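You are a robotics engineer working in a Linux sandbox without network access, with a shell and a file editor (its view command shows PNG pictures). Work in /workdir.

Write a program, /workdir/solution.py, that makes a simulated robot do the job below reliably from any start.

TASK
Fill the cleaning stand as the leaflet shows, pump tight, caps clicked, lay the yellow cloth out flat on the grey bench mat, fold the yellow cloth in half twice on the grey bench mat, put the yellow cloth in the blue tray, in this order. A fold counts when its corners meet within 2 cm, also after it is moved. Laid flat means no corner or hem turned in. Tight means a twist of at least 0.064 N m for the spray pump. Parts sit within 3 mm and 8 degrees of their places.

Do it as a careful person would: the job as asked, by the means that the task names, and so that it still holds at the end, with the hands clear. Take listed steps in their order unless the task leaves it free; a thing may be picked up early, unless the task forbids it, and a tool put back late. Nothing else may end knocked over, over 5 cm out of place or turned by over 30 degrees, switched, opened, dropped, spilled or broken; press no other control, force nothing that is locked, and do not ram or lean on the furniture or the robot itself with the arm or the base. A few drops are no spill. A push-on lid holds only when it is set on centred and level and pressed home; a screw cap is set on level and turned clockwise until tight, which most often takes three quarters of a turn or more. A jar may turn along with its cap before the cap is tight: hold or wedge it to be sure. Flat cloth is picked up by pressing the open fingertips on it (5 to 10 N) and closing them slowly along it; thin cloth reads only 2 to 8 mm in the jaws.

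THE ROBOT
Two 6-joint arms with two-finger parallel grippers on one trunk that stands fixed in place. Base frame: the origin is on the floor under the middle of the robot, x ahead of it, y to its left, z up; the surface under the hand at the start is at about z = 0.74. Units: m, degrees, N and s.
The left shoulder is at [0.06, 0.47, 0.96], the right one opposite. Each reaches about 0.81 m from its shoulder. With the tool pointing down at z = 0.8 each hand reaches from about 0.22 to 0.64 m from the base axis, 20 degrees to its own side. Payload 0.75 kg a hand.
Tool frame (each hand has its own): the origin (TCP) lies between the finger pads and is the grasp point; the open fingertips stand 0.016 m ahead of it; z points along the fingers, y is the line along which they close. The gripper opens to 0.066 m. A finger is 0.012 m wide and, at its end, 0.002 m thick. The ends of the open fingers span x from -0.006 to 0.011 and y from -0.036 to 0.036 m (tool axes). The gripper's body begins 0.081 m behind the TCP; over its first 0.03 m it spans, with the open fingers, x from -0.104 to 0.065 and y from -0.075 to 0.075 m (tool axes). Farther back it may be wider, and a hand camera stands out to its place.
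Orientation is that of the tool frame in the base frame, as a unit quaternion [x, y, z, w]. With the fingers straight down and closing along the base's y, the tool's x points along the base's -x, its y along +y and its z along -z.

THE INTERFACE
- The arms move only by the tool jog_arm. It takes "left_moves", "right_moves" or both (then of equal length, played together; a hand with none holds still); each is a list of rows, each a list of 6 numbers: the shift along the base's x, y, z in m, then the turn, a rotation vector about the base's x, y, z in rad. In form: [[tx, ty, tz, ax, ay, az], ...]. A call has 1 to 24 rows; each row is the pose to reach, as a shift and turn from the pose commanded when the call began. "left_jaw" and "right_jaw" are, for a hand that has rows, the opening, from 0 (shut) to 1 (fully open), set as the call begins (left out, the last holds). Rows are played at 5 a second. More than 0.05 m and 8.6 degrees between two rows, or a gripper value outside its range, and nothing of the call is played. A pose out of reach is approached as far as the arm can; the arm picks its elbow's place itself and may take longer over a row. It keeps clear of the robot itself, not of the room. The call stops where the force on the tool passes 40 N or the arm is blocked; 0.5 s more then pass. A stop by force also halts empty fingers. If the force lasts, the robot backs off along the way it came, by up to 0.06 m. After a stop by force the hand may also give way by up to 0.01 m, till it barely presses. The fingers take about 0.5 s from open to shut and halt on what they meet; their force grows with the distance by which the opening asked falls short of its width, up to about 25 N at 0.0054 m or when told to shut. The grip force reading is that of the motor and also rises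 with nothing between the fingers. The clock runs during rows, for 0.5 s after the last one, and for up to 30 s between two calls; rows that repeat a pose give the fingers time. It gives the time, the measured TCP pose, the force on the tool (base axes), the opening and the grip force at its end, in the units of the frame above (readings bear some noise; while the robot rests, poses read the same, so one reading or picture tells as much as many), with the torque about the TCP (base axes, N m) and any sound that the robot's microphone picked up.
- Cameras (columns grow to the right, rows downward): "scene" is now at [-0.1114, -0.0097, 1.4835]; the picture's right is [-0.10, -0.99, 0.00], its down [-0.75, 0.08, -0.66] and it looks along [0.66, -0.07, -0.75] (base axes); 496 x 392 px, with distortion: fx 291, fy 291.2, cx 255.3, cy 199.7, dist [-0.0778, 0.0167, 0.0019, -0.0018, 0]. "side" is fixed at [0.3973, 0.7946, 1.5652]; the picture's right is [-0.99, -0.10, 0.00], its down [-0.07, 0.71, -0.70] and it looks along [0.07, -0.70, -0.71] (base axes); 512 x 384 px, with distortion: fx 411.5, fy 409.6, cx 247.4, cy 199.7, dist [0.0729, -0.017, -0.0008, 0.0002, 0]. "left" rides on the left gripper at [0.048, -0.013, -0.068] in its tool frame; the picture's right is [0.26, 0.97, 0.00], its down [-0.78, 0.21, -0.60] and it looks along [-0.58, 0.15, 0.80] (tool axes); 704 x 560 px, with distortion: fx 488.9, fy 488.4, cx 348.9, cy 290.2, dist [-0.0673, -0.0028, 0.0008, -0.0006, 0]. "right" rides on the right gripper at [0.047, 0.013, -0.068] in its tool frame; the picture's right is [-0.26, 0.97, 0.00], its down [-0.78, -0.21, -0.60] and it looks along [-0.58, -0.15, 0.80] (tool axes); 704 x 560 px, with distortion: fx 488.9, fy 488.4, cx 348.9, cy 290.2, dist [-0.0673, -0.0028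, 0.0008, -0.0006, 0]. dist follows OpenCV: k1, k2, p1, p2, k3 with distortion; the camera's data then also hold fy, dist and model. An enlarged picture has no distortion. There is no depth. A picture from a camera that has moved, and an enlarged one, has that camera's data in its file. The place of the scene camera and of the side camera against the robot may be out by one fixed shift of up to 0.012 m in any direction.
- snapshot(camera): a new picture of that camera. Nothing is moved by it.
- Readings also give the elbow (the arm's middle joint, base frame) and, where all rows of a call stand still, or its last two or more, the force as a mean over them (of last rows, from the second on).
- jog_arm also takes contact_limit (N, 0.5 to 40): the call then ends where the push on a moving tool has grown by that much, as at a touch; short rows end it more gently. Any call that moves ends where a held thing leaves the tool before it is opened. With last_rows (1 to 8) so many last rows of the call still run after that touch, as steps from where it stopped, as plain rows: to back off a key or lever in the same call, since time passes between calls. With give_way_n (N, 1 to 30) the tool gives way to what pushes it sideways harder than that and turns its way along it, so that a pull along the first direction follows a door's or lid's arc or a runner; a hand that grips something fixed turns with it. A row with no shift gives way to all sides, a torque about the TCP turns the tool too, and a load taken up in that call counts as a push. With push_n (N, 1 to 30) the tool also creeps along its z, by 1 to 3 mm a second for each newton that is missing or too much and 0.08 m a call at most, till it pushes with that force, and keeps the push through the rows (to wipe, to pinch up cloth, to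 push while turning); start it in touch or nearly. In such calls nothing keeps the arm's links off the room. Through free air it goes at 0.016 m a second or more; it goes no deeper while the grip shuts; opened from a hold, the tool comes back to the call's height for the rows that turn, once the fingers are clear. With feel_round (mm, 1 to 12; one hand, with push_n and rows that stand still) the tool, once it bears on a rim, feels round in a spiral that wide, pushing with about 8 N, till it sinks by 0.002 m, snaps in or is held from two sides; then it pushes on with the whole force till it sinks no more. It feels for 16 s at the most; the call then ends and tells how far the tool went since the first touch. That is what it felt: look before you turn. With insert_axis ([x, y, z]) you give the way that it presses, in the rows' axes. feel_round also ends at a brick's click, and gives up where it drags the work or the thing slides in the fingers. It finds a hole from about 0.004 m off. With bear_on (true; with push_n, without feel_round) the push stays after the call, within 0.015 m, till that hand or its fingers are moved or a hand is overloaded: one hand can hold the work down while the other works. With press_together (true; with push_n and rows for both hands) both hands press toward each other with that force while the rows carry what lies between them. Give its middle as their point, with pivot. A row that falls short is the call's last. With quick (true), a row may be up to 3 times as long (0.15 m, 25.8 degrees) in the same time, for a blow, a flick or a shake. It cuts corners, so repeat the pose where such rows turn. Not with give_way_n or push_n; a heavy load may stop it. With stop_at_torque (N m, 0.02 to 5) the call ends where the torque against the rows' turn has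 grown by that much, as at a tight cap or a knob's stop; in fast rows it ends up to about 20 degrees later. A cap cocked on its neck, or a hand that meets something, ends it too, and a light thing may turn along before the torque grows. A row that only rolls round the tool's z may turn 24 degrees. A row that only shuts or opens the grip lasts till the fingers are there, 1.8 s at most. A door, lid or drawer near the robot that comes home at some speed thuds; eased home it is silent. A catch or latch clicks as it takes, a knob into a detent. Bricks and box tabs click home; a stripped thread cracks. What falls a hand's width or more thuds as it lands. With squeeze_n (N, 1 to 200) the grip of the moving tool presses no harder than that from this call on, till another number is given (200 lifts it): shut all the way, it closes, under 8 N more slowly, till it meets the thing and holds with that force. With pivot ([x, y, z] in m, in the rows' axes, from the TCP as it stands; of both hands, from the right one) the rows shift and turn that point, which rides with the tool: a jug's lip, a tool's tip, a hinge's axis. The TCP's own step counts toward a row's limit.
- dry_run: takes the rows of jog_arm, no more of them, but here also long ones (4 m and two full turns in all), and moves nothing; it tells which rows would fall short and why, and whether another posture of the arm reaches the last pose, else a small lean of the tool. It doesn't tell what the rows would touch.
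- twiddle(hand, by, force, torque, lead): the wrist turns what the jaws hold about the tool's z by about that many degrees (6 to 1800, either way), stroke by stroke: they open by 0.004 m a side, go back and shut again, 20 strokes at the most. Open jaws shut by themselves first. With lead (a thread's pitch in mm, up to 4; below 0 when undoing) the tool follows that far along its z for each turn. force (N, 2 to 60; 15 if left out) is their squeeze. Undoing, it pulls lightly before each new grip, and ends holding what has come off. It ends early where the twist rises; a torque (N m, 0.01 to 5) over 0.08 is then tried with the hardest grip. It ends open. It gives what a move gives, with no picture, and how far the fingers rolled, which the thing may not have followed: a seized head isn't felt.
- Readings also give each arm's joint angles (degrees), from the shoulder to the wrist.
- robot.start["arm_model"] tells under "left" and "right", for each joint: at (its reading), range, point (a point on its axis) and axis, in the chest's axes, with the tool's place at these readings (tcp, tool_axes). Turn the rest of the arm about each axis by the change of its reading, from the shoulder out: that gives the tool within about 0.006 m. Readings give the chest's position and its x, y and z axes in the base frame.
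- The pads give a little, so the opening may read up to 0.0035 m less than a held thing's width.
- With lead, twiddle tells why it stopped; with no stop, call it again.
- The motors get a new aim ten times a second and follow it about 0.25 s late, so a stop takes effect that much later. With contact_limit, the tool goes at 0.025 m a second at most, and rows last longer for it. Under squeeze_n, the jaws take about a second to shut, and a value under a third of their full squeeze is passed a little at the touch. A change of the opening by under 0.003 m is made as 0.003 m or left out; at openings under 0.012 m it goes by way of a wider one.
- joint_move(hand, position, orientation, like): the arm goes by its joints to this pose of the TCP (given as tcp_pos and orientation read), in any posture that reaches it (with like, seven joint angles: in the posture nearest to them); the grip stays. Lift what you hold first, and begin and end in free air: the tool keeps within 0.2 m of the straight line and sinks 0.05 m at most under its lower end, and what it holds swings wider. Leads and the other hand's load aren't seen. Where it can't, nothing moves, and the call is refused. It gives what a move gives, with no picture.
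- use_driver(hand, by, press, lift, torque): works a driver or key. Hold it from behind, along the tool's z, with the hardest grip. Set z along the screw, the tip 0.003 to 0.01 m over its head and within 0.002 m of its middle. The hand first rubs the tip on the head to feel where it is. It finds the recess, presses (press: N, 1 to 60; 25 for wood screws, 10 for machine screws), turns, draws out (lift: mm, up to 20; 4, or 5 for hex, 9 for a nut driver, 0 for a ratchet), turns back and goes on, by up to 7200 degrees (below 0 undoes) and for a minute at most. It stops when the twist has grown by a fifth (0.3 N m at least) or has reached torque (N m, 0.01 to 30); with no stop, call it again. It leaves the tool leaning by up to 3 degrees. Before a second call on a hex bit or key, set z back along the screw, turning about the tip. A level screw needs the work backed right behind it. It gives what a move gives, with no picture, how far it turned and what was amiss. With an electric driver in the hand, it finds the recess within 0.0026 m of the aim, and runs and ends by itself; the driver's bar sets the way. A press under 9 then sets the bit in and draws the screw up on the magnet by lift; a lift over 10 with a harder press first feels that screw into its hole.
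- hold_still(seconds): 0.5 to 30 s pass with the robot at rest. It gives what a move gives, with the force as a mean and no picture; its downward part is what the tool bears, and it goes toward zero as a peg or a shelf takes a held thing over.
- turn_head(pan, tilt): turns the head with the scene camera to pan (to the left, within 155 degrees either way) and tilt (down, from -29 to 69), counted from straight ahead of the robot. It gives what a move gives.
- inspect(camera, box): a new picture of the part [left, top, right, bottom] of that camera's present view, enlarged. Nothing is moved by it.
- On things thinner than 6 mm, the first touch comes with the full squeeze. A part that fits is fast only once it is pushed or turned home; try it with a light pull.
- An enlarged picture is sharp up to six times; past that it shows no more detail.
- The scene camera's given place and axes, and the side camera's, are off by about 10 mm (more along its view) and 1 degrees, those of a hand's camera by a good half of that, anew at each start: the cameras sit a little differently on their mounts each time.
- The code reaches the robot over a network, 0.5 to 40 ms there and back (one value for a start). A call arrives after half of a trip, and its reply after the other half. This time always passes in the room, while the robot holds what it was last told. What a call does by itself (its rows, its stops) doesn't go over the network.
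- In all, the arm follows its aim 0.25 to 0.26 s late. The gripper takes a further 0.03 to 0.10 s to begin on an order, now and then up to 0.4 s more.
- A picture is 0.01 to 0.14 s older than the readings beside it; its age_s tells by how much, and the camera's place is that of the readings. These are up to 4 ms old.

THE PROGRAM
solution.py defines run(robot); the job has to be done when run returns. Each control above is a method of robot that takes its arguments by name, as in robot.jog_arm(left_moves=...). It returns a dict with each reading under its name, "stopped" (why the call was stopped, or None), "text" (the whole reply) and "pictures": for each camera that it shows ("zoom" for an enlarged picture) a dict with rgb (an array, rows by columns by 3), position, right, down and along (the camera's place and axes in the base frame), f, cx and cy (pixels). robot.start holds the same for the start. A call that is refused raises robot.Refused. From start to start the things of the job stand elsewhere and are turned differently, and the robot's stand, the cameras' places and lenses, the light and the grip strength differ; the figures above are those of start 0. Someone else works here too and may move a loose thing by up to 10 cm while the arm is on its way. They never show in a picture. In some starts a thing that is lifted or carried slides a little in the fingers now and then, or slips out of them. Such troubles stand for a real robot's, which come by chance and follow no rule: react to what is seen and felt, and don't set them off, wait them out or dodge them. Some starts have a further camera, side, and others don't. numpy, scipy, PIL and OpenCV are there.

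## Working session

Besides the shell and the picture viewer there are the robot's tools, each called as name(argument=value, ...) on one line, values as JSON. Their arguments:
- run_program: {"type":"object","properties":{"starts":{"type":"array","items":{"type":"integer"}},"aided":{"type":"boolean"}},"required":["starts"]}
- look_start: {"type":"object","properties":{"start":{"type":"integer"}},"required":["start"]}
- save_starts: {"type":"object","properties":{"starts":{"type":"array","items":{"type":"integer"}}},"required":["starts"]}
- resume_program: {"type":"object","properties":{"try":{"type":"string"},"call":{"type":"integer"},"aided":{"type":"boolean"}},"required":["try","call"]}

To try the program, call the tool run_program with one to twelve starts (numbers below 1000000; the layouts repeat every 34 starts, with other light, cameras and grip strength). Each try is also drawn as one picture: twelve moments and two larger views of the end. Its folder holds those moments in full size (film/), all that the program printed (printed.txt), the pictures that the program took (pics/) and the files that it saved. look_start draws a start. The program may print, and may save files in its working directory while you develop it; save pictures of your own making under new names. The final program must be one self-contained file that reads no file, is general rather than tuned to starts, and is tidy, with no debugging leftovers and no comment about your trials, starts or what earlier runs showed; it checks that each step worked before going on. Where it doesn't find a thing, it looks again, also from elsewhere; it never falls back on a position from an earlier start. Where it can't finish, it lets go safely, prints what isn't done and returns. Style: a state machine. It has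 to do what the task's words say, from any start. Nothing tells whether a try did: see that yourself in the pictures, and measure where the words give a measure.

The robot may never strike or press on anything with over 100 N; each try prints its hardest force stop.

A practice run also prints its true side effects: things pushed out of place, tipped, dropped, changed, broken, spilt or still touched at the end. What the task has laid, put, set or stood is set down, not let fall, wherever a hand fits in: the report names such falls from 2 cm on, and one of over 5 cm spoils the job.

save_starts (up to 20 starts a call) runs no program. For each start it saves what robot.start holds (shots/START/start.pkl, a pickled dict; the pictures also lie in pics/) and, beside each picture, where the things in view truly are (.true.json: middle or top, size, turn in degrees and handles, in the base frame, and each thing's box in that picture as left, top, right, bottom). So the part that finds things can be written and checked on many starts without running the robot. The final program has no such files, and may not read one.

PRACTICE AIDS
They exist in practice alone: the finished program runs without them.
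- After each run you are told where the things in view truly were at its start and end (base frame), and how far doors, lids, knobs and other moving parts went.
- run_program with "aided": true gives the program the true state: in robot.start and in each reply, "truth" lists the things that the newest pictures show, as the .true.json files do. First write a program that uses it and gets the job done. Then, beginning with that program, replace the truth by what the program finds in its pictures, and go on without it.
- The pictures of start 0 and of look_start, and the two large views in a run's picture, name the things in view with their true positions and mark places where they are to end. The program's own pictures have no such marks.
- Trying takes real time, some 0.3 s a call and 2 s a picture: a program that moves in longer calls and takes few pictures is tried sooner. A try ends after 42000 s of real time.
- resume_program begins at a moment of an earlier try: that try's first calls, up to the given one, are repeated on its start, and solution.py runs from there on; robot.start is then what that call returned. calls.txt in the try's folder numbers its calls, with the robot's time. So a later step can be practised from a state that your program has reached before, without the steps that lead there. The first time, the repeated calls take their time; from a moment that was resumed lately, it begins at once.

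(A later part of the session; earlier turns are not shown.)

```bash
cd /workdir; sed -n 300,541p parts/p85_cloth.py; cat parts/p90_job.py
```

```text
            self.take(pinches)
            self.sweep(waypoints)
            if len(corners) == 2:
                self.lay_out(pinches, place, turning_to_square(*corners))
                self.area_when_hung = outline.area * (len(self.holding) == 2)
            self.let_go(-AHEAD * 0.01)
            return
        raise Trouble("no corner of the cloth is within reach")

    def plan_drag(self, hand, place, corner, stuck):
        """One hand draws a corner to the near left of the work place; a stuck cloth is hung and turned on the way."""
        goal, far = place + TRAIL[-1], place + TRAIL[1] if stuck else corner.place
        turning = wrap(bearing(far - goal) - bearing(corner.inward))
        turning = wrap(2 * turning + np.pi) / 2 if stuck else np.clip(turning, -70 * DEG, 70 * DEG)
        pinches = {hand: Pinch(corner.place, corner.inward, self.chance.uniform(0.02, 0.03) if stuck else 0.044)}
        cost, spot = self.plan_pinches(pinches, 15 if stuck else 90, {hand: (goal, turning)}), pinches[hand].spot
        if stuck:
            stations = zip([(spot + place + TRAIL[0]) / 2, *(place + TRAIL)], (0, 0.5, 1, 1, 1))
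        else:
            rise = 0.03 + 0.12 * ramp(unit(goal - spot) @ corner.inward, 0, 0.7)
            stations = [(spot + (goal - spot) * share + UP * z, share) for share, z in ((0.2, rise), (0.6, rise), (1, 0))]
        return cost, pinches, [self.posed(pinches, {hand: tip}, turning * share) for tip, share in stations]

    def plan_hang(self, place, *pair):
        """Both hands lift a corner each, and bring them side by side over the work place."""
        turning, along = turning_to_square(*pair), unit(pair[0].place - pair[1].place)
        if abs(turning) > 125 * DEG:
            raise Trouble("the arms would cross")
        pinches = {}
        for hand, corner in zip(HANDS, pair):
            hem = corner.edges[np.argmax(corner.edges @ along * -SIDE[hand])]
            inward = np.cross(hem, UP) * np.sign(np.cross(hem, UP) @ corner.inward)
            pinches[hand] = Pinch(corner.place + (corner.inward @ hem) * hem * BESIDE * 1.4, inward, BITE)
        self.plan_pinches(pinches, 90, {hand: (place + LEFT * SIDE[hand] * 0.135, turning) for hand in HANDS})
        start, gap = (pinches["left"].spot + pinches["right"].spot) / 2, length(pinches["left"].spot - pinches["right"].spot)
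        waypoints = []
        for share, z in ((0, 0.12), (0.3, 0.2), (0.65, 0.27), (1, HANGING + 0.055)):
            middle, half = start + (place + AHEAD * 0.15 - start) * share + UP * z, (gap + (0.19 - gap) * share) / 2
            tips = {hand: middle + rot_z(turning * share) @ along * SIDE[hand] * half for hand in HANDS}
            waypoints.append(self.posed(pinches, tips, turning * share))
        self.plan_lay(pinches, place, 0.13, turning)
        return pinches, waypoints

    def level_with(self, pinches, place, half, turning, ahead, z):
        """Tool poses for a hem that hangs square to the work place."""
        return self.posed(pinches, {hand: place + [ahead, SIDE[hand] * half, z] for hand in HANDS}, turning)

    def plan_lay(self, pinches, place, half, turning):
        """The way on which the hanging cloth is laid down toward the robot, from as far ahead as there is room."""
        hem = np.outer(np.linspace(-1, 1, 16) * CLOTH_SIDE / 2, LEFT) + place + UP * 0.01
        for ahead in np.arange(0.36, 0.265, -0.01):
            if self.bench.room(hem + AHEAD * ahead, ["cloth", "tray"]).min() > 0.008:
                spots = [(ahead, HANGING + 0.03)] + laying_line(ahead, min(BITE, ahead - 0.28), HANGING)
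                try:
                    return [self.level_with(pinches, place, half, turning, *spot) for spot in spots]
                except Trouble:
                    continue
        raise Trouble("there is no room to lay the cloth out")

    def half_gap(self):
        return length(self.tip("left").p - self.tip("right").p) / 2

    def pull_taut(self, pinches, place, turning):
        """Take the hands apart till the cloth holds them back; returns whether it did within one side's length."""
        lags = []
        for half in np.arange(0.103, CLOTH_SIDE / 2 + 0.005, 0.007):
            self.sweep([self.level_with(pinches, place, half, turning, 0.15, HANGING + 0.055)])
            lags.append(half - self.half_gap())
            note("  stretch", half * 2e3, self.half_gap() * 2e3)
            if lags[-1] > min(min(lags) + 0.003, 0.006):
                return True
        return False

    def lay_out(self, pinches, place, turning):
        """Pull the held hem taut and lay the cloth down; corners that prove to be opposite are not laid side by side."""
        taut = self.pull_taut(pinches, place, turning)
        probe("hang")
        if not taut:
            self.cell.grip({"left": 0.04}, 2)
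            self.holding = ["right"]
            self.park(["left"])
            self.sweep([self.posed({"right": pinches["right"]}, {"right": tip}, turning) for tip in place + TRAIL])
            return
        waypoints = self.plan_lay(pinches, place, self.half_gap() - 0.001, turning)
        note("  lay from", (waypoints[0]["left"] * TIP).p[0] - place[0])
        self.sweep(waypoints[:1], 0.025)
        self.cell.grip(dict.fromkeys(HANDS, 0), 3)
        self.sweep(waypoints[1:], 0.015)
        probe("laid")


# ---------------------------------------------------------------- folding the cloth and putting it away

FLAP_LOSS = {1: 0.003, 2: 0.003}  # by how much the hem lands short of where it was pinched, for so many layers
STACK_BITE = 0.052


class Folder(Spreader):
    """Folds the flat cloth corner to corner, and lays the folded cloth in the tray."""

    def __init__(self, bench):
        super().__init__(bench)
        self.open_sides = [-LEFT, AHEAD]

    def near_pinches(self, quad, layers, ends=None):
        """Pinches for both hands by the corners of the quad's near side."""
        along = unit(quad[1] - quad[0])
        pinches = {hand: Pinch(corner + along * SIDE[hand] * BESIDE, np.cross(UP, along), BITE, layers)
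                   for hand, corner in zip(HANDS, quad)}
        self.plan_pinches(pinches, 15, ends)
        return pinches

    def strip_places(self):
        """The corners of strips that the first fold may leave, pointing ahead, the handiest first."""
        places, near = [], self.near_edge()
        for y, skew in itertools.product(np.arange(-0.15, 0.05, 0.01), np.arange(-24, 1, 6) * DEG):
            ahead, left = heading(skew) * CLOTH_SIDE, heading(skew + np.pi / 2) * CLOTH_SIDE / 2
            corner = np.array([near + left[0] / 2, y, TABLE]) - left / 2
            cost = self.crowding(patch(corner - 0.25 * left, ahead, 1.3 * left)) + 4 * abs(y + 0.06) + 0.8 * abs(skew)
            places.append((cost, corner + np.array([left, 0 * left, ahead, ahead + left])))
        return [quad for _, quad in sorted(places, key=lambda place: place[0])]

    def plan_first_fold(self, quad):
        """Pinches on the near hem, the way on which the far half is then laid down sideways, and where it ends."""
        for strip in self.strip_places()[:12]:
            ends, along = strip[1:3], unit(strip[2] - strip[1])
            turning, left = wrap(bearing(along) - bearing(quad[1] - quad[0])), np.cross(UP, along)
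            with suppress(Trouble):
                self.near_pinches(strip, 2)
                pinches = self.near_pinches(quad, 1, {hand: (end, turning) for hand, end in zip(HANDS, ends)})
                spots = np.array([pinch.spot for pinch in pinches.values()])
                half, above = (spots[0] - spots[1]) / 2, ends.mean(0) - left * 0.045
                rise = [spots.mean(0) + AHEAD * x + UP * z for x, z in ((0.04, 0.13), (0.11, HANGING + 0.03))]
                stations = [(middle, 0) for middle in rise]
                stations += [(at_height(rise[1] + (above - rise[1]) * share, TABLE + HANGING + 0.045), share)
                             for share in (1 / 3, 2 / 3, 1)]
                stations += [(ends.mean(0) + left * back + UP * z, 1) for back, z in (
                    (-0.045, HANGING + 0.002), (-0.017, HANGING - 0.01), (0.045, HANGING - 0.04), (0.16, 0.115))]
                return pinches, [self.posed(pinches, {hand: middle + rot_z(turning * share) @ half * SIDE[hand] * 0.99
                                                      for hand in HANDS}, turning * share) for middle, share in stations], ends
        raise Trouble("there is no room to fold the cloth")

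    def plan_second_fold(self, quad):
        """Pinches on the strip's near end, the way on which they draw it a little nearer, and where its far end then is."""
        pinches = self.near_pinches(quad, 2)
        spots, ahead = np.mean([pinch.spot for pinch in pinches.values()], 0), unit(quad[2:].mean(0) - quad[:2].mean(0))
        shift = ahead * min(0.01, 0.31 - spots[0])
        self.posed(pinches, {hand: pinch.spot + shift + ahead * 0.19 + UP * 0.02 for hand, pinch in pinches.items()}, upright=False)
        lifted = self.posed(pinches, {hand: pinch.spot + shift + UP * 0.09 for hand, pinch in pinches.items()}, upright=False)
        return pinches, [lifted], quad[[3, 2]] + shift - ahead * 0.07

    def sight_corner(self, hand, outline, pinch, place, inward):
        """The corner that a pinch belongs to, as the hand's camera sees it; the pinch is moved along with it."""
        seen = corner_near([outline], place, inward, 0.02)
        note("  corner", hand, None if seen is None else (seen - place) * 1e3)
        if seen is not None:
            pinch.shift(seen - place)
            return seen
        line = pinch.spot + np.outer(np.arange(-0.06, 0.02, 0.001), pinch.inward) + UP * pinch.layers * LAYER
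        hem = line[outline.view.pick(outline.mask, outline.view.project(line)).argmax()]
        off = (hem - pinch.spot) @ pinch.inward + pinch.bite - pinch.opening / 2
        if abs(off) > 0.015:
            raise Trouble("the cloth is not where it was")
        pinch.shift(pinch.inward * off)
        return place + pinch.inward * off

    def sight_ends(self, guesses, way, reach, layers):
        """Where the ends of the side that lies on the table are, as far as the head's or the hands' cameras see them."""
        along = unit(guesses[1] - guesses[0])
        inwards, found = [unit(along * side - way) for side in (1, -1)], [None, None]
        for cameras in (["scene"], HANDS):
            if any(place is None for place in found):
                outlines = [Outline(self.cell.view(camera, *((guesses, 0.08) if camera == "scene" else ())), layers)
                            for camera in cameras]
                found = [corner_near(outlines, guess, inward, reach) if place is None else place
                         for place, guess, inward in zip(found, guesses, inwards)]
                note("  ends", cameras, [f if f is None else (f - g)[:2] * 1e3 for f, g in zip(found, guesses)])
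                probe("ends", found)
        shifts = [place - guess for place, guess in zip(found, guesses) if place is not None]
        return np.array(found) if len(shifts) == 2 else guesses + sum(shifts)

    def take_corners(self, quad, pinches):
        """Take the near side, and note how far from its corners each hand holds it."""
        along, inward = unit(quad[1] - quad[0]), pinches["left"].inward
        corners = [self.sight_corner(hand, near, pinches[hand], corner, unit(inward + along * SIDE[hand]))
                   for (hand, near), corner in zip(self.peek(pinches).items(), quad)]
        self.take(pinches)
        for pinch, corner in zip(pinches.values(), corners):
            pinch.flap, pinch.beside = (pinch.pinned - corner) @ inward, (pinch.pinned - corner) @ along
        note("  flaps", {h: (p.flap * 1e3, p.beside * 1e3, self.cell.arms[h].width * 1e3) for h, p in pinches.items()})

    def fold(self, quad, pinches, waypoints, ends):
        """Take the near side along the waypoints, then lay its corners on those of the opposite side."""
        layers = pinches["left"].layers
        sense = -1 if layers == 1 else 1

        def short_of(back, z):
            """Tool poses that far short of where the held corners would come to lie on the ends."""
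            tips = {hand: end + along * pinch.beside - way * (pinch.flap - FLAP_LOSS[layers] + back)
                    for (hand, pinch), end in zip(pinches.items(), ends)}
            return self.posed(pinches, {hand: at_height(tip, TABLE + z) for hand, tip in tips.items()},
                              wrap(bearing(along) - bearing(quad[1] - quad[0])), upright=layers == 1)

        note("  FOLD", layers, ends, {h: (bearing(-p.tool.R[:, 0]) / DEG, angle_between(p.tool.R[:, 2], -UP) / DEG) for h, p in pinches.items()})
        self.take_corners(quad, pinches)
        self.sweep(waypoints[:-4], 0.025)
        self.sweep(waypoints[-4:], 0.015)
        landing = [(0.06, 0.08), (0.012, 0.02 + 2 * layers * LAYER), (0, 0.009 + 2 * layers * LAYER)]
        for reach, stations in ((0.06, [(0.125, 0.115)]), (0.025, landing)):
            way = np.cross(UP, unit(ends[1] - ends[0])) * sense
            ends = self.sight_ends(ends, way, reach, layers)
            along = unit(ends[1] - ends[0])
            way = np.cross(UP, along) * sense
            self.sweep([short_of(*station) for station in stations], 0.013)
        probe("folded")
        self.let_go(way * 0.015)
        self.open_sides[layers - 1] = way

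    def stow(self, outline):
        """Lift the folded cloth by its four corners and lay it down along the tray's diagonal."""
        quad, tray = outline.quad(), self.bench.things["tray"].pose
        corner = quad[(quad @ sum(self.open_sides)).argmax()]
        inward, diagonal = unit(quad.mean(0) - corner), 2 * length(quad.mean(0) - corner)
        way = max((tray.R @ heading(angle * DEG) for angle in range(45, 360, 90)), key=lambda way: -way @ inward)
        turning = wrap(bearing(-way) - bearing(inward))
        pinch = Pinch(corner, inward, STACK_BITE, 4)
        pinches, hanging = {"right": pinch}, diagonal - STACK_BITE
        self.plan_pinches(pinches, 15, {"right": (tray.p, turning)})
        waypoints = [self.posed(pinches, {"right": pinch.spot + inward * 0.03 + UP * (hanging + 0.05)})]
        line = [(0.125, hanging + 0.04)] + laying_line(0.125, STACK_BITE - 0.01 - diagonal / 2, hanging)
        waypoints += [self.posed(pinches, {"right": tray.p - way * back + UP * (z + 0.016)}, turning) for back, z in line]
        self.sight_corner("right", self.peek(pinches)["right"], pinch, corner, inward)
        self.take(pinches)
        self.sweep(waypoints[:1], 0.015)
        probe("stack up")
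        self.sweep(waypoints[1:2], 0.02)
        self.sweep(waypoints[2:], 0.012)
        probe("stack down")
        self.let_go(way * 0.015)
        self.open_sides = [rot_z(turning) @ side for side in self.open_sides]


# ---------------------------------------------------------------- the state machine

STEPS = [("mount", "spray bottle"), ("mount", "spray pump"), ("tighten", "spray pump"), ("mount", "blue cap"),
         ("click", "blue cap"), ("mount", "dust brush"), ("mount", "swab tube"), ("mount", "green cap"),
         ("click", "green cap"), ("mount", "dust blower")]
CLOTH_STEPS = ["lay the cloth out flat", "fold the cloth", "fold the cloth again", "put the cloth in the tray"]
MOST_TRIES = {"survey": 3, "mount": 7, "tighten": 10, "click": 3, "spread": 24, "fold": 10, "stow": 5, "recover": 40}


def folds_shown(outline):
    """How many neat folds the cloth has by its outline, or None if it has no neat shape."""
    quad = outline.quad()
    sides, fill = sides_of(quad), outline.area / area_of(quad)
    note("  SHAPE", sides * 1e3, length(quad[:2] - quad[2:]) * 1e3, "fill %.3f area %.3f" % (fill, outline.area / 0.09),
         [round(c.quality, 1) for c in outline.corners])
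    short, long = sides[::2], sides[1::2]
    square = all(corner_near([outline], point, unit(quad.mean(0) - point), 0.012, 0.5) is not None for point in quad)
    if square and outline.area > 0.93 * CLOTH_SIDE ** 2 and sides.min() > 0.281 and sides.max() < 0.32:
        return 0
    if fill > 0.9 and long.min() > 0.27 and long.max() < 0.325 and short.min() > 0.12 and short.max() < 0.175:
        return 1
    if fill > 0.88 and sides.min() > 0.115 and sides.max() < 0.185:
        return 2
    return None


class Job:
    """Each state does one thing, checks it and returns the next state; any trouble leads to recover."""

    def __init__(self, robot):
        self.cell = Cell(robot)
        self.bench = Bench(self.cell)
        self.fitter, self.folder = Fitter(self.bench), Folder(self.bench)
        self.tries, self.fastened = Counter(), set()
        self.name, self.transfer, self.outline = None, None, None
        self.folds_made, self.cloth_done = 0, 0
        self.resume = self.survey

    def run(self):
        state = self.survey
        while state:
            try:
                note("STATE", state.__name__, self.name)
                state = state()
            except Trouble as trouble:
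                note(f"Trouble in {state.__name__}: {trouble}.")
                state = self.recover if self.may_try("recover") else self.finish

    def may_try(self, action, name=None):
        self.tries[action, name] += 1
        return self.tries[action, name] <= MOST_TRIES[action]

    def is_done(self, action, name):
        return name in (self.bench.mounted if action == "mount" else self.fastened)

    def survey(self):
        if not self.may_try("survey"):
            return self.finish
        for hand in HANDS:
            self.cell.anchor(hand, PARKED[hand])
        self.bench.survey()
        probe("survey")
        self.resume = self.choose
        return self.choose

    def choose(self):
        """The first step at the stand that is still to be done and may still be tried."""
        self.fastened &= self.bench.mounted
        for action, name in STEPS:
            base = MOUNTS[name][0] if action == "mount" else name
            if not self.is_done(action, name) and base in self.bench.mounted | {"stand"} and self.may_try(action, name):
                self.name = name
                return {"mount": self.fetch, "tighten": self.tighten, "click": self.click}[action]
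        self.resume = self.judge_cloth
        return self.judge_cloth

    def fetch(self):
        """Pick the part up; if that hand cannot mount it so, put it where it can be taken better."""
        fitter, bench = self.fitter, self.bench
        if self.name not in bench.things:
            self.search()
        self.transfer, direct = fitter.plan(self.name)
        between = self.transfer.place.tool * self.transfer.grip.held
        fitter.pick(self.transfer)
        if direct:
            return self.mount
        fitter.set_down(self.transfer.place.tool, between)
        return self.choose

    def search(self):
        """Look for a missing part with the hands' cameras, over another stretch of the mat each time."""
        self.fitter.park()
        stretch = (0.2, 0.45, 0.1, 0.65)[self.tries["mount", self.name] % 4]
        self.bench.refresh(self.bench.look_round(self.bench.mat_point(0.26, stretch)))
        if self.name not in self.bench.things:
            raise Trouble(f"the {self.name} is not in sight")

    def mount(self):
        fitter, name = self.fitter, self.name
        fitter.carry(self.transfer.place.tool.shifted(UP * (entry_of(name) + 0.025)))
        seat = fitter.insert()
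        fitter.let_go(self.transfer.grip.opening(0.009))
        fitter.check_mount(name, seat)
        probe("mounted", name)
        if name.endswith("cap") and "snap" in self.cell.heard:
            self.fastened.add(name)
        return self.choose

    def tighten(self):
        fitter = self.fitter
        stuck, down = fitter.tighten(), fitter.screwed_down()
        note("  screwed", stuck, down * 1e3)
        probe("mounted", self.name)
        if stuck and down > THREAD_TRAVEL:
            self.fastened.add(self.name)
        elif stuck:
            fitter.stuck_strokes = 1
        return self.choose

    def click(self):
        fitter, name = self.fitter, self.name
        clicked = fitter.press_home(name)
        fitter.check_mount(name, self.bench.seat(name))
        probe("mounted", name)
        if clicked:
            self.fastened.add(name)
        return self.choose

    def judge_cloth(self):
        """Look how far the cloth has got; only folds that were made from the flat count."""
        self.outline = self.folder.look(2 ** self.folds_made)
        probe("judge")
        folds = folds_shown(self.outline)
        if folds is None or folds > self.folds_made:
            self.cloth_done = self.folds_made = 0
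            return self.spread if self.may_try("spread") else self.finish
        self.cloth_done = folds + 1
        if folds < 2:
            return self.fold if self.may_try("fold") else self.finish
        if np.abs(self.bench.things["tray"].pose.local(self.outline.points)[:, :2]).max() < 0.107:
            self.cloth_done = len(CLOTH_STEPS)
            return self.finish
        return self.stow if self.may_try("stow") else self.finish

    def spread(self):
        self.folder.open_up(self.outline, boldness=min(0.15 * (self.tries["spread", None] - 1), 1.0))
        return self.judge_cloth

    def fold(self):
        """Make the next fold; a cloth that lies where it cannot be folded is laid out anew."""
        folder, quad = self.folder, self.outline.quad()
        try:
            plan = (folder.plan_first_fold if self.cloth_done == 1 else folder.plan_second_fold)(quad)
        except Trouble as trouble:
            note("  no plan", trouble)
            return self.spread
        self.folds_made = self.cloth_done
        folder.fold(quad, *plan)
        return self.judge_cloth

    def stow(self):
        self.bench.find_again("tray")
        self.folder.stow(self.outline)
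        return self.judge_cloth

    def let_go_safely(self):
        self.folder.put_down()
        if self.fitter.load:
            self.fitter.put_back()
        for hand in HANDS:
            self.fitter.withdraw(hand)

    def recover(self):
        """Empty the hands, take them out of the way, and look where things are now."""
        self.let_go_safely()
        if self.resume == self.choose:
            self.bench.refresh()
        return self.resume

    def finish(self):
        try:
            self.let_go_safely()
        except Trouble as trouble:
            note(f"The hands are not clear: {trouble}.")
        left = [f"{action} the {name}" for action, name in STEPS if not self.is_done(action, name)]
        left += CLOTH_STEPS[self.cloth_done:]
        note("Not done: " + ", ".join(left) + "." if left else "The job is done.")


def run(robot):
    Job(robot).run()
```

```bash
cd /workdir; cat parts/p72_mover.py parts/p75_stand.py
```

```text
class Mover:
    """Takes the hands through free air."""

    def __init__(self, bench):
        self.bench, self.cell, self.planner = bench, bench.cell, Planner(bench)

    def travel(self, goals, width=None, load=None):
        """Go to a pose for each hand, on a clear route; load is the grip on a part that comes along."""
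        arms, paths = self.cell.arms, {}
        for hand, goal in goals.items():
            legs = self.planner.route(hand, arms[hand].pose, goal, max(arms[hand].width, width or 0), load)
            paths[hand] = [pose for leg in legs for pose in leg + leg[-1:]][:-1]
        self.cell.follow(paths, None if width is None else dict.fromkeys(goals, width))
        for hand, goal in goals.items():
            if length(arms[hand].pose.p - goal.p) > 0.009:
                self.cell.anchor(hand, goal)
            if length(arms[hand].pose.p - goal.p) > 0.014:
                raise Trouble(f"the {hand} hand falls short")

    def park(self, hands=HANDS):
        away = {hand: PARKED[hand] for hand in hands if length(self.cell.arms[hand].pose.p - PARKED[hand].p) > 0.03}
        if away:
            self.travel(away)

    def withdraw(self, hand):
        """Open the fingers and take the hand up and away, from wherever it has come to a stop."""
        arm = self.cell.arms[hand]
        if length(arm.pose.p - PARKED[hand].p) > 0.03:
            if arm.width < 0.055:
                self.cell.grip({hand: arm.width + 0.012}, 2, squeeze_n=200)
            back = arm.pose * HOVER
            rise = UP * max(0, TABLE + 0.15 - arm.pose.p[2])
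            high = pulled_in(hand, back.shifted(rise + 0.03 * unit(at_height(PARKED[hand].p - back.p, 0))))
            self.cell.play({hand: arm.aims_along(straight(hand, arm.pose, back, 0.012) + straight(hand, back, high, 0.025))})
            self.cell.anchor(hand, high)
            try:
                self.park([hand])
            except Trouble:
                self.cell.anchor(hand, PARKED[hand])


# ---------------------------------------------------------------- filling the stand

CLICK_FORCES = range(9, 76, 6)
COLLAR_GRIP, COLLAR_SQUEEZE = (0.0645, 0.014, 0.002), 16
STROKE_STEP, TURN_BETWEEN_LOOKS = 8 * DEG, 300 * DEG
THREAD_TRAVEL, BOTTLE_PLAY = 0.0035, 0.006
TIGHT_TWIST = 0.14  # as the wrist reads it, with its own friction
NUDGES = np.array([[0, 0, 0]] * 3 + [[1, 1, 0], [-1, -1, 0], [1, -1, 0], [-1, 1, 0]]) * 1.4 * MM


class Fitter(Mover):
    """Picks the parts up and mounts them."""

    def __init__(self, bench):
        super().__init__(bench)
        self.hand, self.load, self.origin = "left", None, None
        self.wedge, self.thread_started, self.stuck_strokes = 9, False, 0

    @property
    def arm(self):
        return self.cell.arms[self.hand]

    def use(self, hand):
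        self.park(set(HANDS) - {hand})
        self.hand = hand

    def glide(self, *legs):
        """Go straight from pose to pose; each leg is a pose and the length of the rows that lead to it."""
        starts = [self.arm.pose] + [pose for pose, _ in legs]
        self.cell.follow({self.hand: [pose for start, (end, step) in zip(starts, legs)
                                      for pose in straight(self.hand, start, end, step)]})

    def plan(self, name):
        """The next transfer of a part, and whether it leads to the part's seat."""
        start, end = self.bench.things[name].pose, Pose(self.bench.seat(name).p, np.eye(3))
        direct = self.planner.transfer(name, start, end, entry_of(name))
        if direct and direct.cost < 90:
            return direct, True
        relay = self.planner.relay(name, start, end, entry_of(name))
        if not direct and not relay:
            raise Trouble(f"no grip on the {name} is within reach")
        return (relay, False) if relay and (not direct or relay.cost < direct.cost) else (direct, True)

    def hover_over(self, grip, tool, gap):
        """Go near a part with open fingers, and look whether and exactly where it is; returns the tool pose to suit."""
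        name = grip.name
        thing = self.bench.things[name]
        before = thing.pose
        self.travel({self.hand: tool * HOVER}, grip.opening(gap))
        views, others = [self.cell.view(self.hand)], self.bench.others(name)
        found, seated = Thing(thing.shape, before), self.bench.is_by_seat(name)
        edges = fit_edges(found, views, wobble(1.5 * MM, 1.5 * MM, 2 * DEG), others) if seated else home_in(found, views, others)
        if seated and edges < 0.55:
            found, edges = self.bench.on_seat(name, self.bench.seat(name), views)
        note("  hover", name, edges, before.offset_to(found.pose)[:3] * 1e3)
        if edges < (0.35 if seated else 0.52):
            self.bench.forget(name)
            raise Trouble(f"the {name} is not where it was")
        thing.pose = found.pose
        tool = (found.pose * before.inverse() * tool if is_lying(thing)
                else tool.shifted(found.point(grip.height) - before.world(UP * grip.height)))
        self.check_room(name, tool, -0.002)
        return tool

    def check_room(self, name, tool, least):
        base = [MOUNTS[name][0]] if MOUNTS[name][0] in PARTS else []
        if self.bench.arm_room(self.hand, tool, self.arm.width, [name] + base) < least:
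            raise Trouble(f"the {name} needs another grip")

    def reach_round(self, grip, tool):
        """Bring the open fingers round a part."""
        self.glide((tool.toward(tool * HOVER, 0.25), 0.025), (tool, 0.008))
        note("  at", self.arm.pose.offset_to(tool)[:3] * 1e3)
        if length(self.arm.pose.p - tool.p) > 0.007:
            raise Trouble(f"the fingers did not get round the {grip.name}")

    def close_on(self, grip, squeeze):
        opening = self.arm.width
        self.cell.grip({self.hand: 0}, 2, squeeze_n=squeeze)
        note("  width", self.arm.width * 1e3, grip.width * 1e3)
        if not 0.65 * grip.width < self.arm.width < grip.width + 0.004:
            self.let_go(opening)
            raise Trouble(f"the fingers did not close on the {grip.name}")

    def pick(self, transfer):
        grip = transfer.grip
        self.use(transfer.hand)
        self.reach_round(grip, self.hover_over(grip, transfer.pick.tool, transfer.pick.gap))
        self.close_on(grip, grip.part.squeeze)
        part = self.bench.things.pop(grip.name)
        axis = self.arm.pose.R.T @ part.pose.R[:, 2] * [1, 0, 1]
        middle = self.arm.pose.local(part.point(grip.height)) * [1, 0, 1]
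        grip.held = Pose(middle - unit(axis) * grip.height, turn_between(grip.held.R[:, 2], axis) @ grip.held.R)
        self.load, self.origin = grip, part.pose
        self.glide((self.arm.pose.shifted(UP * 0.03), 0.012))
        self.check_hold()

    def check_hold(self):
        grip = self.load
        if self.arm.width < grip.width * 0.4:
            self.load = None
            raise Trouble(f"the {grip.name} has slipped out of the fingers")

    def carry(self, goal):
        self.travel({self.hand: goal}, load=self.load)
        self.check_hold()

    def let_go(self, width):
        """Open the fingers and draw them back."""
        self.cell.grip({self.hand: width}, squeeze_n=200)
        self.load = None
        clear = self.arm.pose * HOVER
        self.glide((self.arm.pose.toward(clear, 0.3), 0.01), (clear, 0.025))
        if not self.arm.anchored:
            self.cell.anchor(self.hand, clear)

    def set_down(self, tool, place):
        """Put the load down at a place on the bench, with the tool about at that pose."""
        grip = self.load
        self.carry(tool.shifted(UP * 0.028))
        self.refit_load([self.cell.view(self.hand)])
        self.glide((self.tool_for(place).shifted(-UP * 0.002), 0.007))
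        self.let_go(grip.opening(0.012))
        self.bench.things[grip.name] = Thing(grip.part.shape, place)
        if home_in(self.bench.things[grip.name], [self.cell.view(self.hand)], self.bench.others(grip.name)) < 0.45:
            self.bench.forget(grip.name)
            raise Trouble(f"the {grip.name} did not stay where it was put")

    def put_back(self):
        """Put the load down where it was taken, or else on a free spot; if that has failed before, right below the hand."""
        grip, origin, self.origin = self.load, self.origin, None
        for place in [origin] + self.planner.free_places(grip.name) if origin else []:
            stance = self.planner.stance(self.hand, grip, place, LEAVING_GAPS, 0.03)
            if stance.tool:
                return self.set_down(stance.tool, place)
        drop = (self.arm.pose * grip.held).world(grip.part.skin)[:, 2].min() - TABLE
        path = straight(self.hand, self.arm.pose, self.arm.pose.shifted(-UP * drop), 0.007)
        self.cell.play({self.hand: self.arm.aims_along(path)}, contact_limit=20)
        self.let_go(grip.opening(0.012))

    def tool_for(self, place):
        """The tool pose, turned as little as may be, that holds the load's axis on that of the place."""
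        held, tool = self.load.held, self.arm.pose
        R = turn_between(tool.R @ held.R[:, 2], place.R[:, 2]) @ tool.R
        return Pose(place.p - R @ held.p, R)

    def refit_load(self, views):
        """Find how the part sits in the fingers now."""
        grip, held, tool, others = self.load, self.load.held, self.arm.pose, self.bench.others()
        thing, pivot = Thing(grip.part.held_shape, tool * held), tool.R @ held.R[:, 2] * grip.height
        x, y, z = tool.R.T
        freedom = twists([x * 1.5 * MM, y * 0.5 * MM, z * 1.5 * MM], [y * 2.5 * DEG, x * 0.7 * DEG, z * 0.7 * DEG], pivot)
        edges = fit_edges(thing, views, freedom, others)
        if edges < 0.6:
            other = Thing(thing.shape, tool * held)
            for step in (2.0, 1.0):
                steps = np.arange(-6, 7)[:, None] * step
                take_best(other, views, grid_of(twists(steps * x * MM), twists(steps * z * MM),
                                                twists(turns=steps * y * 2 * DEG, about=pivot)), others, step * MM)
            edges, thing = max((edges, thing), (fit_edges(other, views, freedom, others) - 0.03, other), key=lambda pair: pair[0])
        note("  in hand", edges, (tool.inverse() * thing.pose).p * 1e3 - held.p * 1e3,
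             angle_between(thing.pose.R[:, 2], tool.R @ held.R[:, 2]) / DEG)
        grip.held = tool.inverse() * thing.pose

    def range_load(self, hand_view, head_view):
        """The hand's camera tells poorly how far off the load's foot is; the head's camera may tell it better."""
        tool, others = self.arm.pose, self.bench.others()
        first, second = (Thing(self.load.part.held_shape, tool * self.load.held) for _ in range(2))
        ray = unit(first.pose.p - hand_view.pose.p)
        side = unit(np.cross(ray, first.pose.p - head_view.pose.p))
        steps = np.arange(-5, 6)[:, None] * MM
        take_best(second, [head_view], grid_of(twists(steps * 0.8 * ray), twists(steps * 0.5 * side)), others)
        shares = [fit_edges(thing, [head_view], twists([ray * slack, side * slack / 2]), others, (1.2, 0.9))
                  for thing, slack in ((first, 0.1 * MM), (second, 1.5 * MM))]
        note("  ranged", np.round(shares, 2), (second.pose.p - first.pose.p) * 1e3)
        if shares[1] > max(0.55, shares[0] + 0.12):
            self.load.held = tool.inverse() * second.pose

    def sight_seat(self):
        """Look at the held part and its seat together; returns the seat as the hand's camera has it."""
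        bench, name = self.bench, self.load.name
        base_name = MOUNTS[name][0]
        base = bench.things[base_name]
        rim = seat_of(name, base).p + UP * entry_of(name)
        views = [self.cell.view(self.hand), self.cell.view("scene", rim + UP * 0.02, 0.07)]
        others = bench.others(base_name) + [Thing(PARTS[name].shape, self.arm.pose * self.load.held)]
        if base_name != "stand":
            note("  base", fit_edges(base, views, wobble(0.7 * MM, 0.5 * MM, 1 * DEG), others))
        near = Thing(base.shape, base.pose)
        near_edges = fit_edges(near, views[:1], twists(np.diag([1.5, 1.5, 0.5]) * MM), others)
        far = Thing(base.shape, near.pose)
        far_edges = fit_edges(far, views[1:], twists(views[1].pose.R.T[:2] * 2 * MM), others)
        note("  sight", near_edges, far_edges, (near.pose.p - base.pose.p) * 1e3, (far.pose.p - near.pose.p) * 1e3)
        if base_name == "stand" and max(near_edges, far_edges) < 0.4:
            raise Trouble("the stand is not where it was")
        views[1].pose = views[1].pose.shifted(near.pose.p - far.pose.p)
        self.refit_load(views)
        self.range_load(*views)
        return seat_of(name, near)

    def insert(self):
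        """Lower the load into its seat; where it lands on the rim, lift it, look and try again."""
        entry = entry_of(self.load.name)
        caught = max(entry - 0.0065, 0.003)
        self.cell.heard = ""
        for nudge in NUDGES:
            seat = self.sight_seat()
            goal = self.tool_for(Pose(seat.p + nudge, np.eye(3)))
            self.check_room(self.load.name, goal, -0.005)
            self.glide((goal.shifted(UP * (entry + 0.006)), 0.008), (goal.shifted(UP * caught), 0.004))
            note("  caught", goal.shifted(UP * caught).offset_to(self.arm.pose)[:3] * 1e3)
            if self.arm.pose.p[2] < goal.p[2] + caught + 0.0015:
                self.glide((goal.shifted(-UP * 0.0015), 0.005))
                note("  in", goal.offset_to(self.arm.pose)[:3] * 1e3)
                if self.arm.pose.p[2] < goal.p[2] + 0.006:
                    return seat
            self.glide((goal.shifted(UP * (entry + 0.014)), 0.008))
            self.check_hold()
        raise Trouble(f"the {self.load.name} does not go into its place")

    def press_home(self, name):
        """Press on the cap with the shut fingertips, harder and harder, till it clicks; returns whether it did."""
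        cap, R = self.bench.things[name], self.arm.pose.R
        tips = np.concatenate(finger_pieces(0)[:2]) @ R.T
        weights = np.exp((tips[:, 2].min() - tips[:, 2]) / (0.7 * MM))
        touch = Pose(cap.point(cap.shape.height) - weights @ tips / weights.sum(), R)
        self.travel({self.hand: touch.shifted(UP * 0.025)}, 0)
        self.cell.heard = ""
        self.glide((touch.shifted(UP * 0.008), 0.008), (touch.shifted(-UP * 0.001), 0.003))
        rest = self.arm.aim
        for force in CLICK_FORCES:
            if "snap" not in self.cell.heard and self.arm.anchored and self.arm.force[2] < 33:
                self.cell.play({self.hand: [rest + self.arm.pushing(-UP * force)] * 2})
                note("  press", force, (self.arm.pose.p - touch.p) * 1e3, self.arm.force)
        self.glide((self.arm.pose.shifted(UP * 0.02), 0.008))
        self.let_go(0.04)
        return "snap" in self.cell.heard

    def check_mount(self, name, seat):
        """Look whether the part sits in its place; if it leans or stands proud there, note how."""
        thing, edges = self.bench.on_seat(name, seat, [self.cell.view(self.hand)])
        note("  mounted", name, edges, (thing.pose.p - seat.p) * 1e3, angle_between(thing.pose.R[:, 2], UP) / DEG)
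        if edges < 0.4:
            self.bench.forget(name)
            raise Trouble(f"the {name} is not in its place")
        self.bench.things[name] = thing
        if not sits_right(name, thing, seat):
            self.bench.mounted.discard(name)
            raise Trouble(f"the {name} does not sit right")
        if name in HOLES:
            thing.pose.p[2] = seat.p[2]
        self.bench.mounted.add(name)

    def screwing_stroke(self):
        """A grip on the pump's collar from above, and the longest clockwise run of tool poses that is clear."""
        pump, best = self.bench.things["spray pump"], (0, None, None)
        for lean, bend in itertools.product((0, 8, 16, 24), (24, 16)):
            handicap = lean / 2 + 24 - bend
            if best[0] + handicap < 30:
                grip = Grip("spray pump", lean * DEG, *COLLAR_GRIP)
                tools = [Pose(pump.point(grip.height) - UP * grip.height, rot_z(-yaw)) * grip.held.inverse()
                         for yaw in np.arange(0, 2 * np.pi, STROKE_STEP)]
                clear = [all(within_reach("left", pose, bend * DEG) and self.bench.arm_room(
                    "left", pose, grip.opening(0.014), ["spray pump", "spray bottle"]) > 0.003
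                    for pose in (tool, tool * HOVER)) for tool in tools]
                for fits, run in itertools.groupby(zip(clear * 2, tools * 2), key=lambda pair: pair[0]):
                    run = [tool for _, tool in run]
                    if fits and len(run) > 7 and (len(run) - handicap > best[0] or not best[1]):
                        best = len(run) - handicap, grip, run
        if not best[1]:
            raise Trouble("the hand has no room to turn the pump")
        return best[1:]

    def wedging(self, aim):
        """How the wrist has to be led aside for one finger to jam the bottle in its hole."""
        side = unit(at_height(forward(self.hand, aim).R[:, 1], 0))
        wrist = jacobian(self.hand, aim)[:3, 3:5]
        lead = np.linalg.lstsq(wrist, side * BOTTLE_PLAY, rcond=None)[0] + COMPLIANCE[3:5] * (self.wedge * side @ wrist)
        return np.r_[0, 0, 0, lead, 0]

    def twist(self, tools):
        """Turn the held pump through these poses till it sticks; returns how many it went through.

        To start the thread, the pump is pressed down, and at first not wedged.
        """
        arm, starting, done, stiff = self.arm, not self.thread_started, 0, 0
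        plain = np.array(arm.aims_along([tool.shifted(-UP * 0.002 * starting) for tool in tools]))
        plain += arm.pushing(-UP * 4) * starting
        aims = [aim + self.wedging(aim) * (ramp(k, 6, 12) if starting else 1) for k, aim in enumerate(plain)]
        self.thread_started = True
        while done < len(aims) and stiff < 2:
            rows = aims[done:done + (2 if stiff else 3 if self.stuck_strokes else 5)]
            stopped = self.cell.play({self.hand: rows})
            if stopped or arm.width < 0.018:
                self.wedge *= 0.75 if stopped and "force" in stopped else 1
                self.stuck_strokes += stiff
                raise Trouble("the pump has slipped in the fingers")
            done += len(rows)
            twist = -arm.torque @ forward(self.hand, arm.q).R[:, 2]
            note("  twisted", done, "%.2f" % twist, tools[done - 1].offset_to(arm.pose)[:3] * 1e3, arm.force, arm.width)
            probe("twist")
            stiff = stiff + 1 if twist > TIGHT_TWIST else 0
            self.stuck_strokes *= stiff > 0 or done <= 3
        self.stuck_strokes += stiff == 2
        self.cell.play({self.hand: [plain[done - 1]]})
        return done

    def tighten(self):
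        """Screw the pump on till two strokes in a row stick, or it is time to look at it; returns whether they did."""
        self.use("left")
        grip, tools = self.screwing_stroke()
        first = self.hover_over(grip, tools[0], 0.014)
        tools = [tool.shifted(first.p - tools[0].p) for tool in tools]
        turned = 0
        while True:
            self.reach_round(grip, tools[0])
            self.close_on(grip, COLLAR_SQUEEZE)
            done = self.twist(tools)
            turned += done * STROKE_STEP
            if self.stuck_strokes >= 2 or turned > TURN_BETWEEN_LOOKS * (1 + self.stuck_strokes):
                self.let_go(grip.opening(0.014))
                return self.stuck_strokes >= 2
            self.cell.grip({self.hand: grip.opening(0.014)})
            self.cell.follow({self.hand: [tool.toward(tool * HOVER, 0.2) for tool in tools[done - 1::-1]]})

    def screwed_down(self):
        """How far the pump has gone down the bottle's neck."""
        seat = self.bench.seat("spray pump")
        self.check_mount("spray pump", seat)
        return seat.p[2] - self.bench.things["spray pump"].pose.p[2]
```

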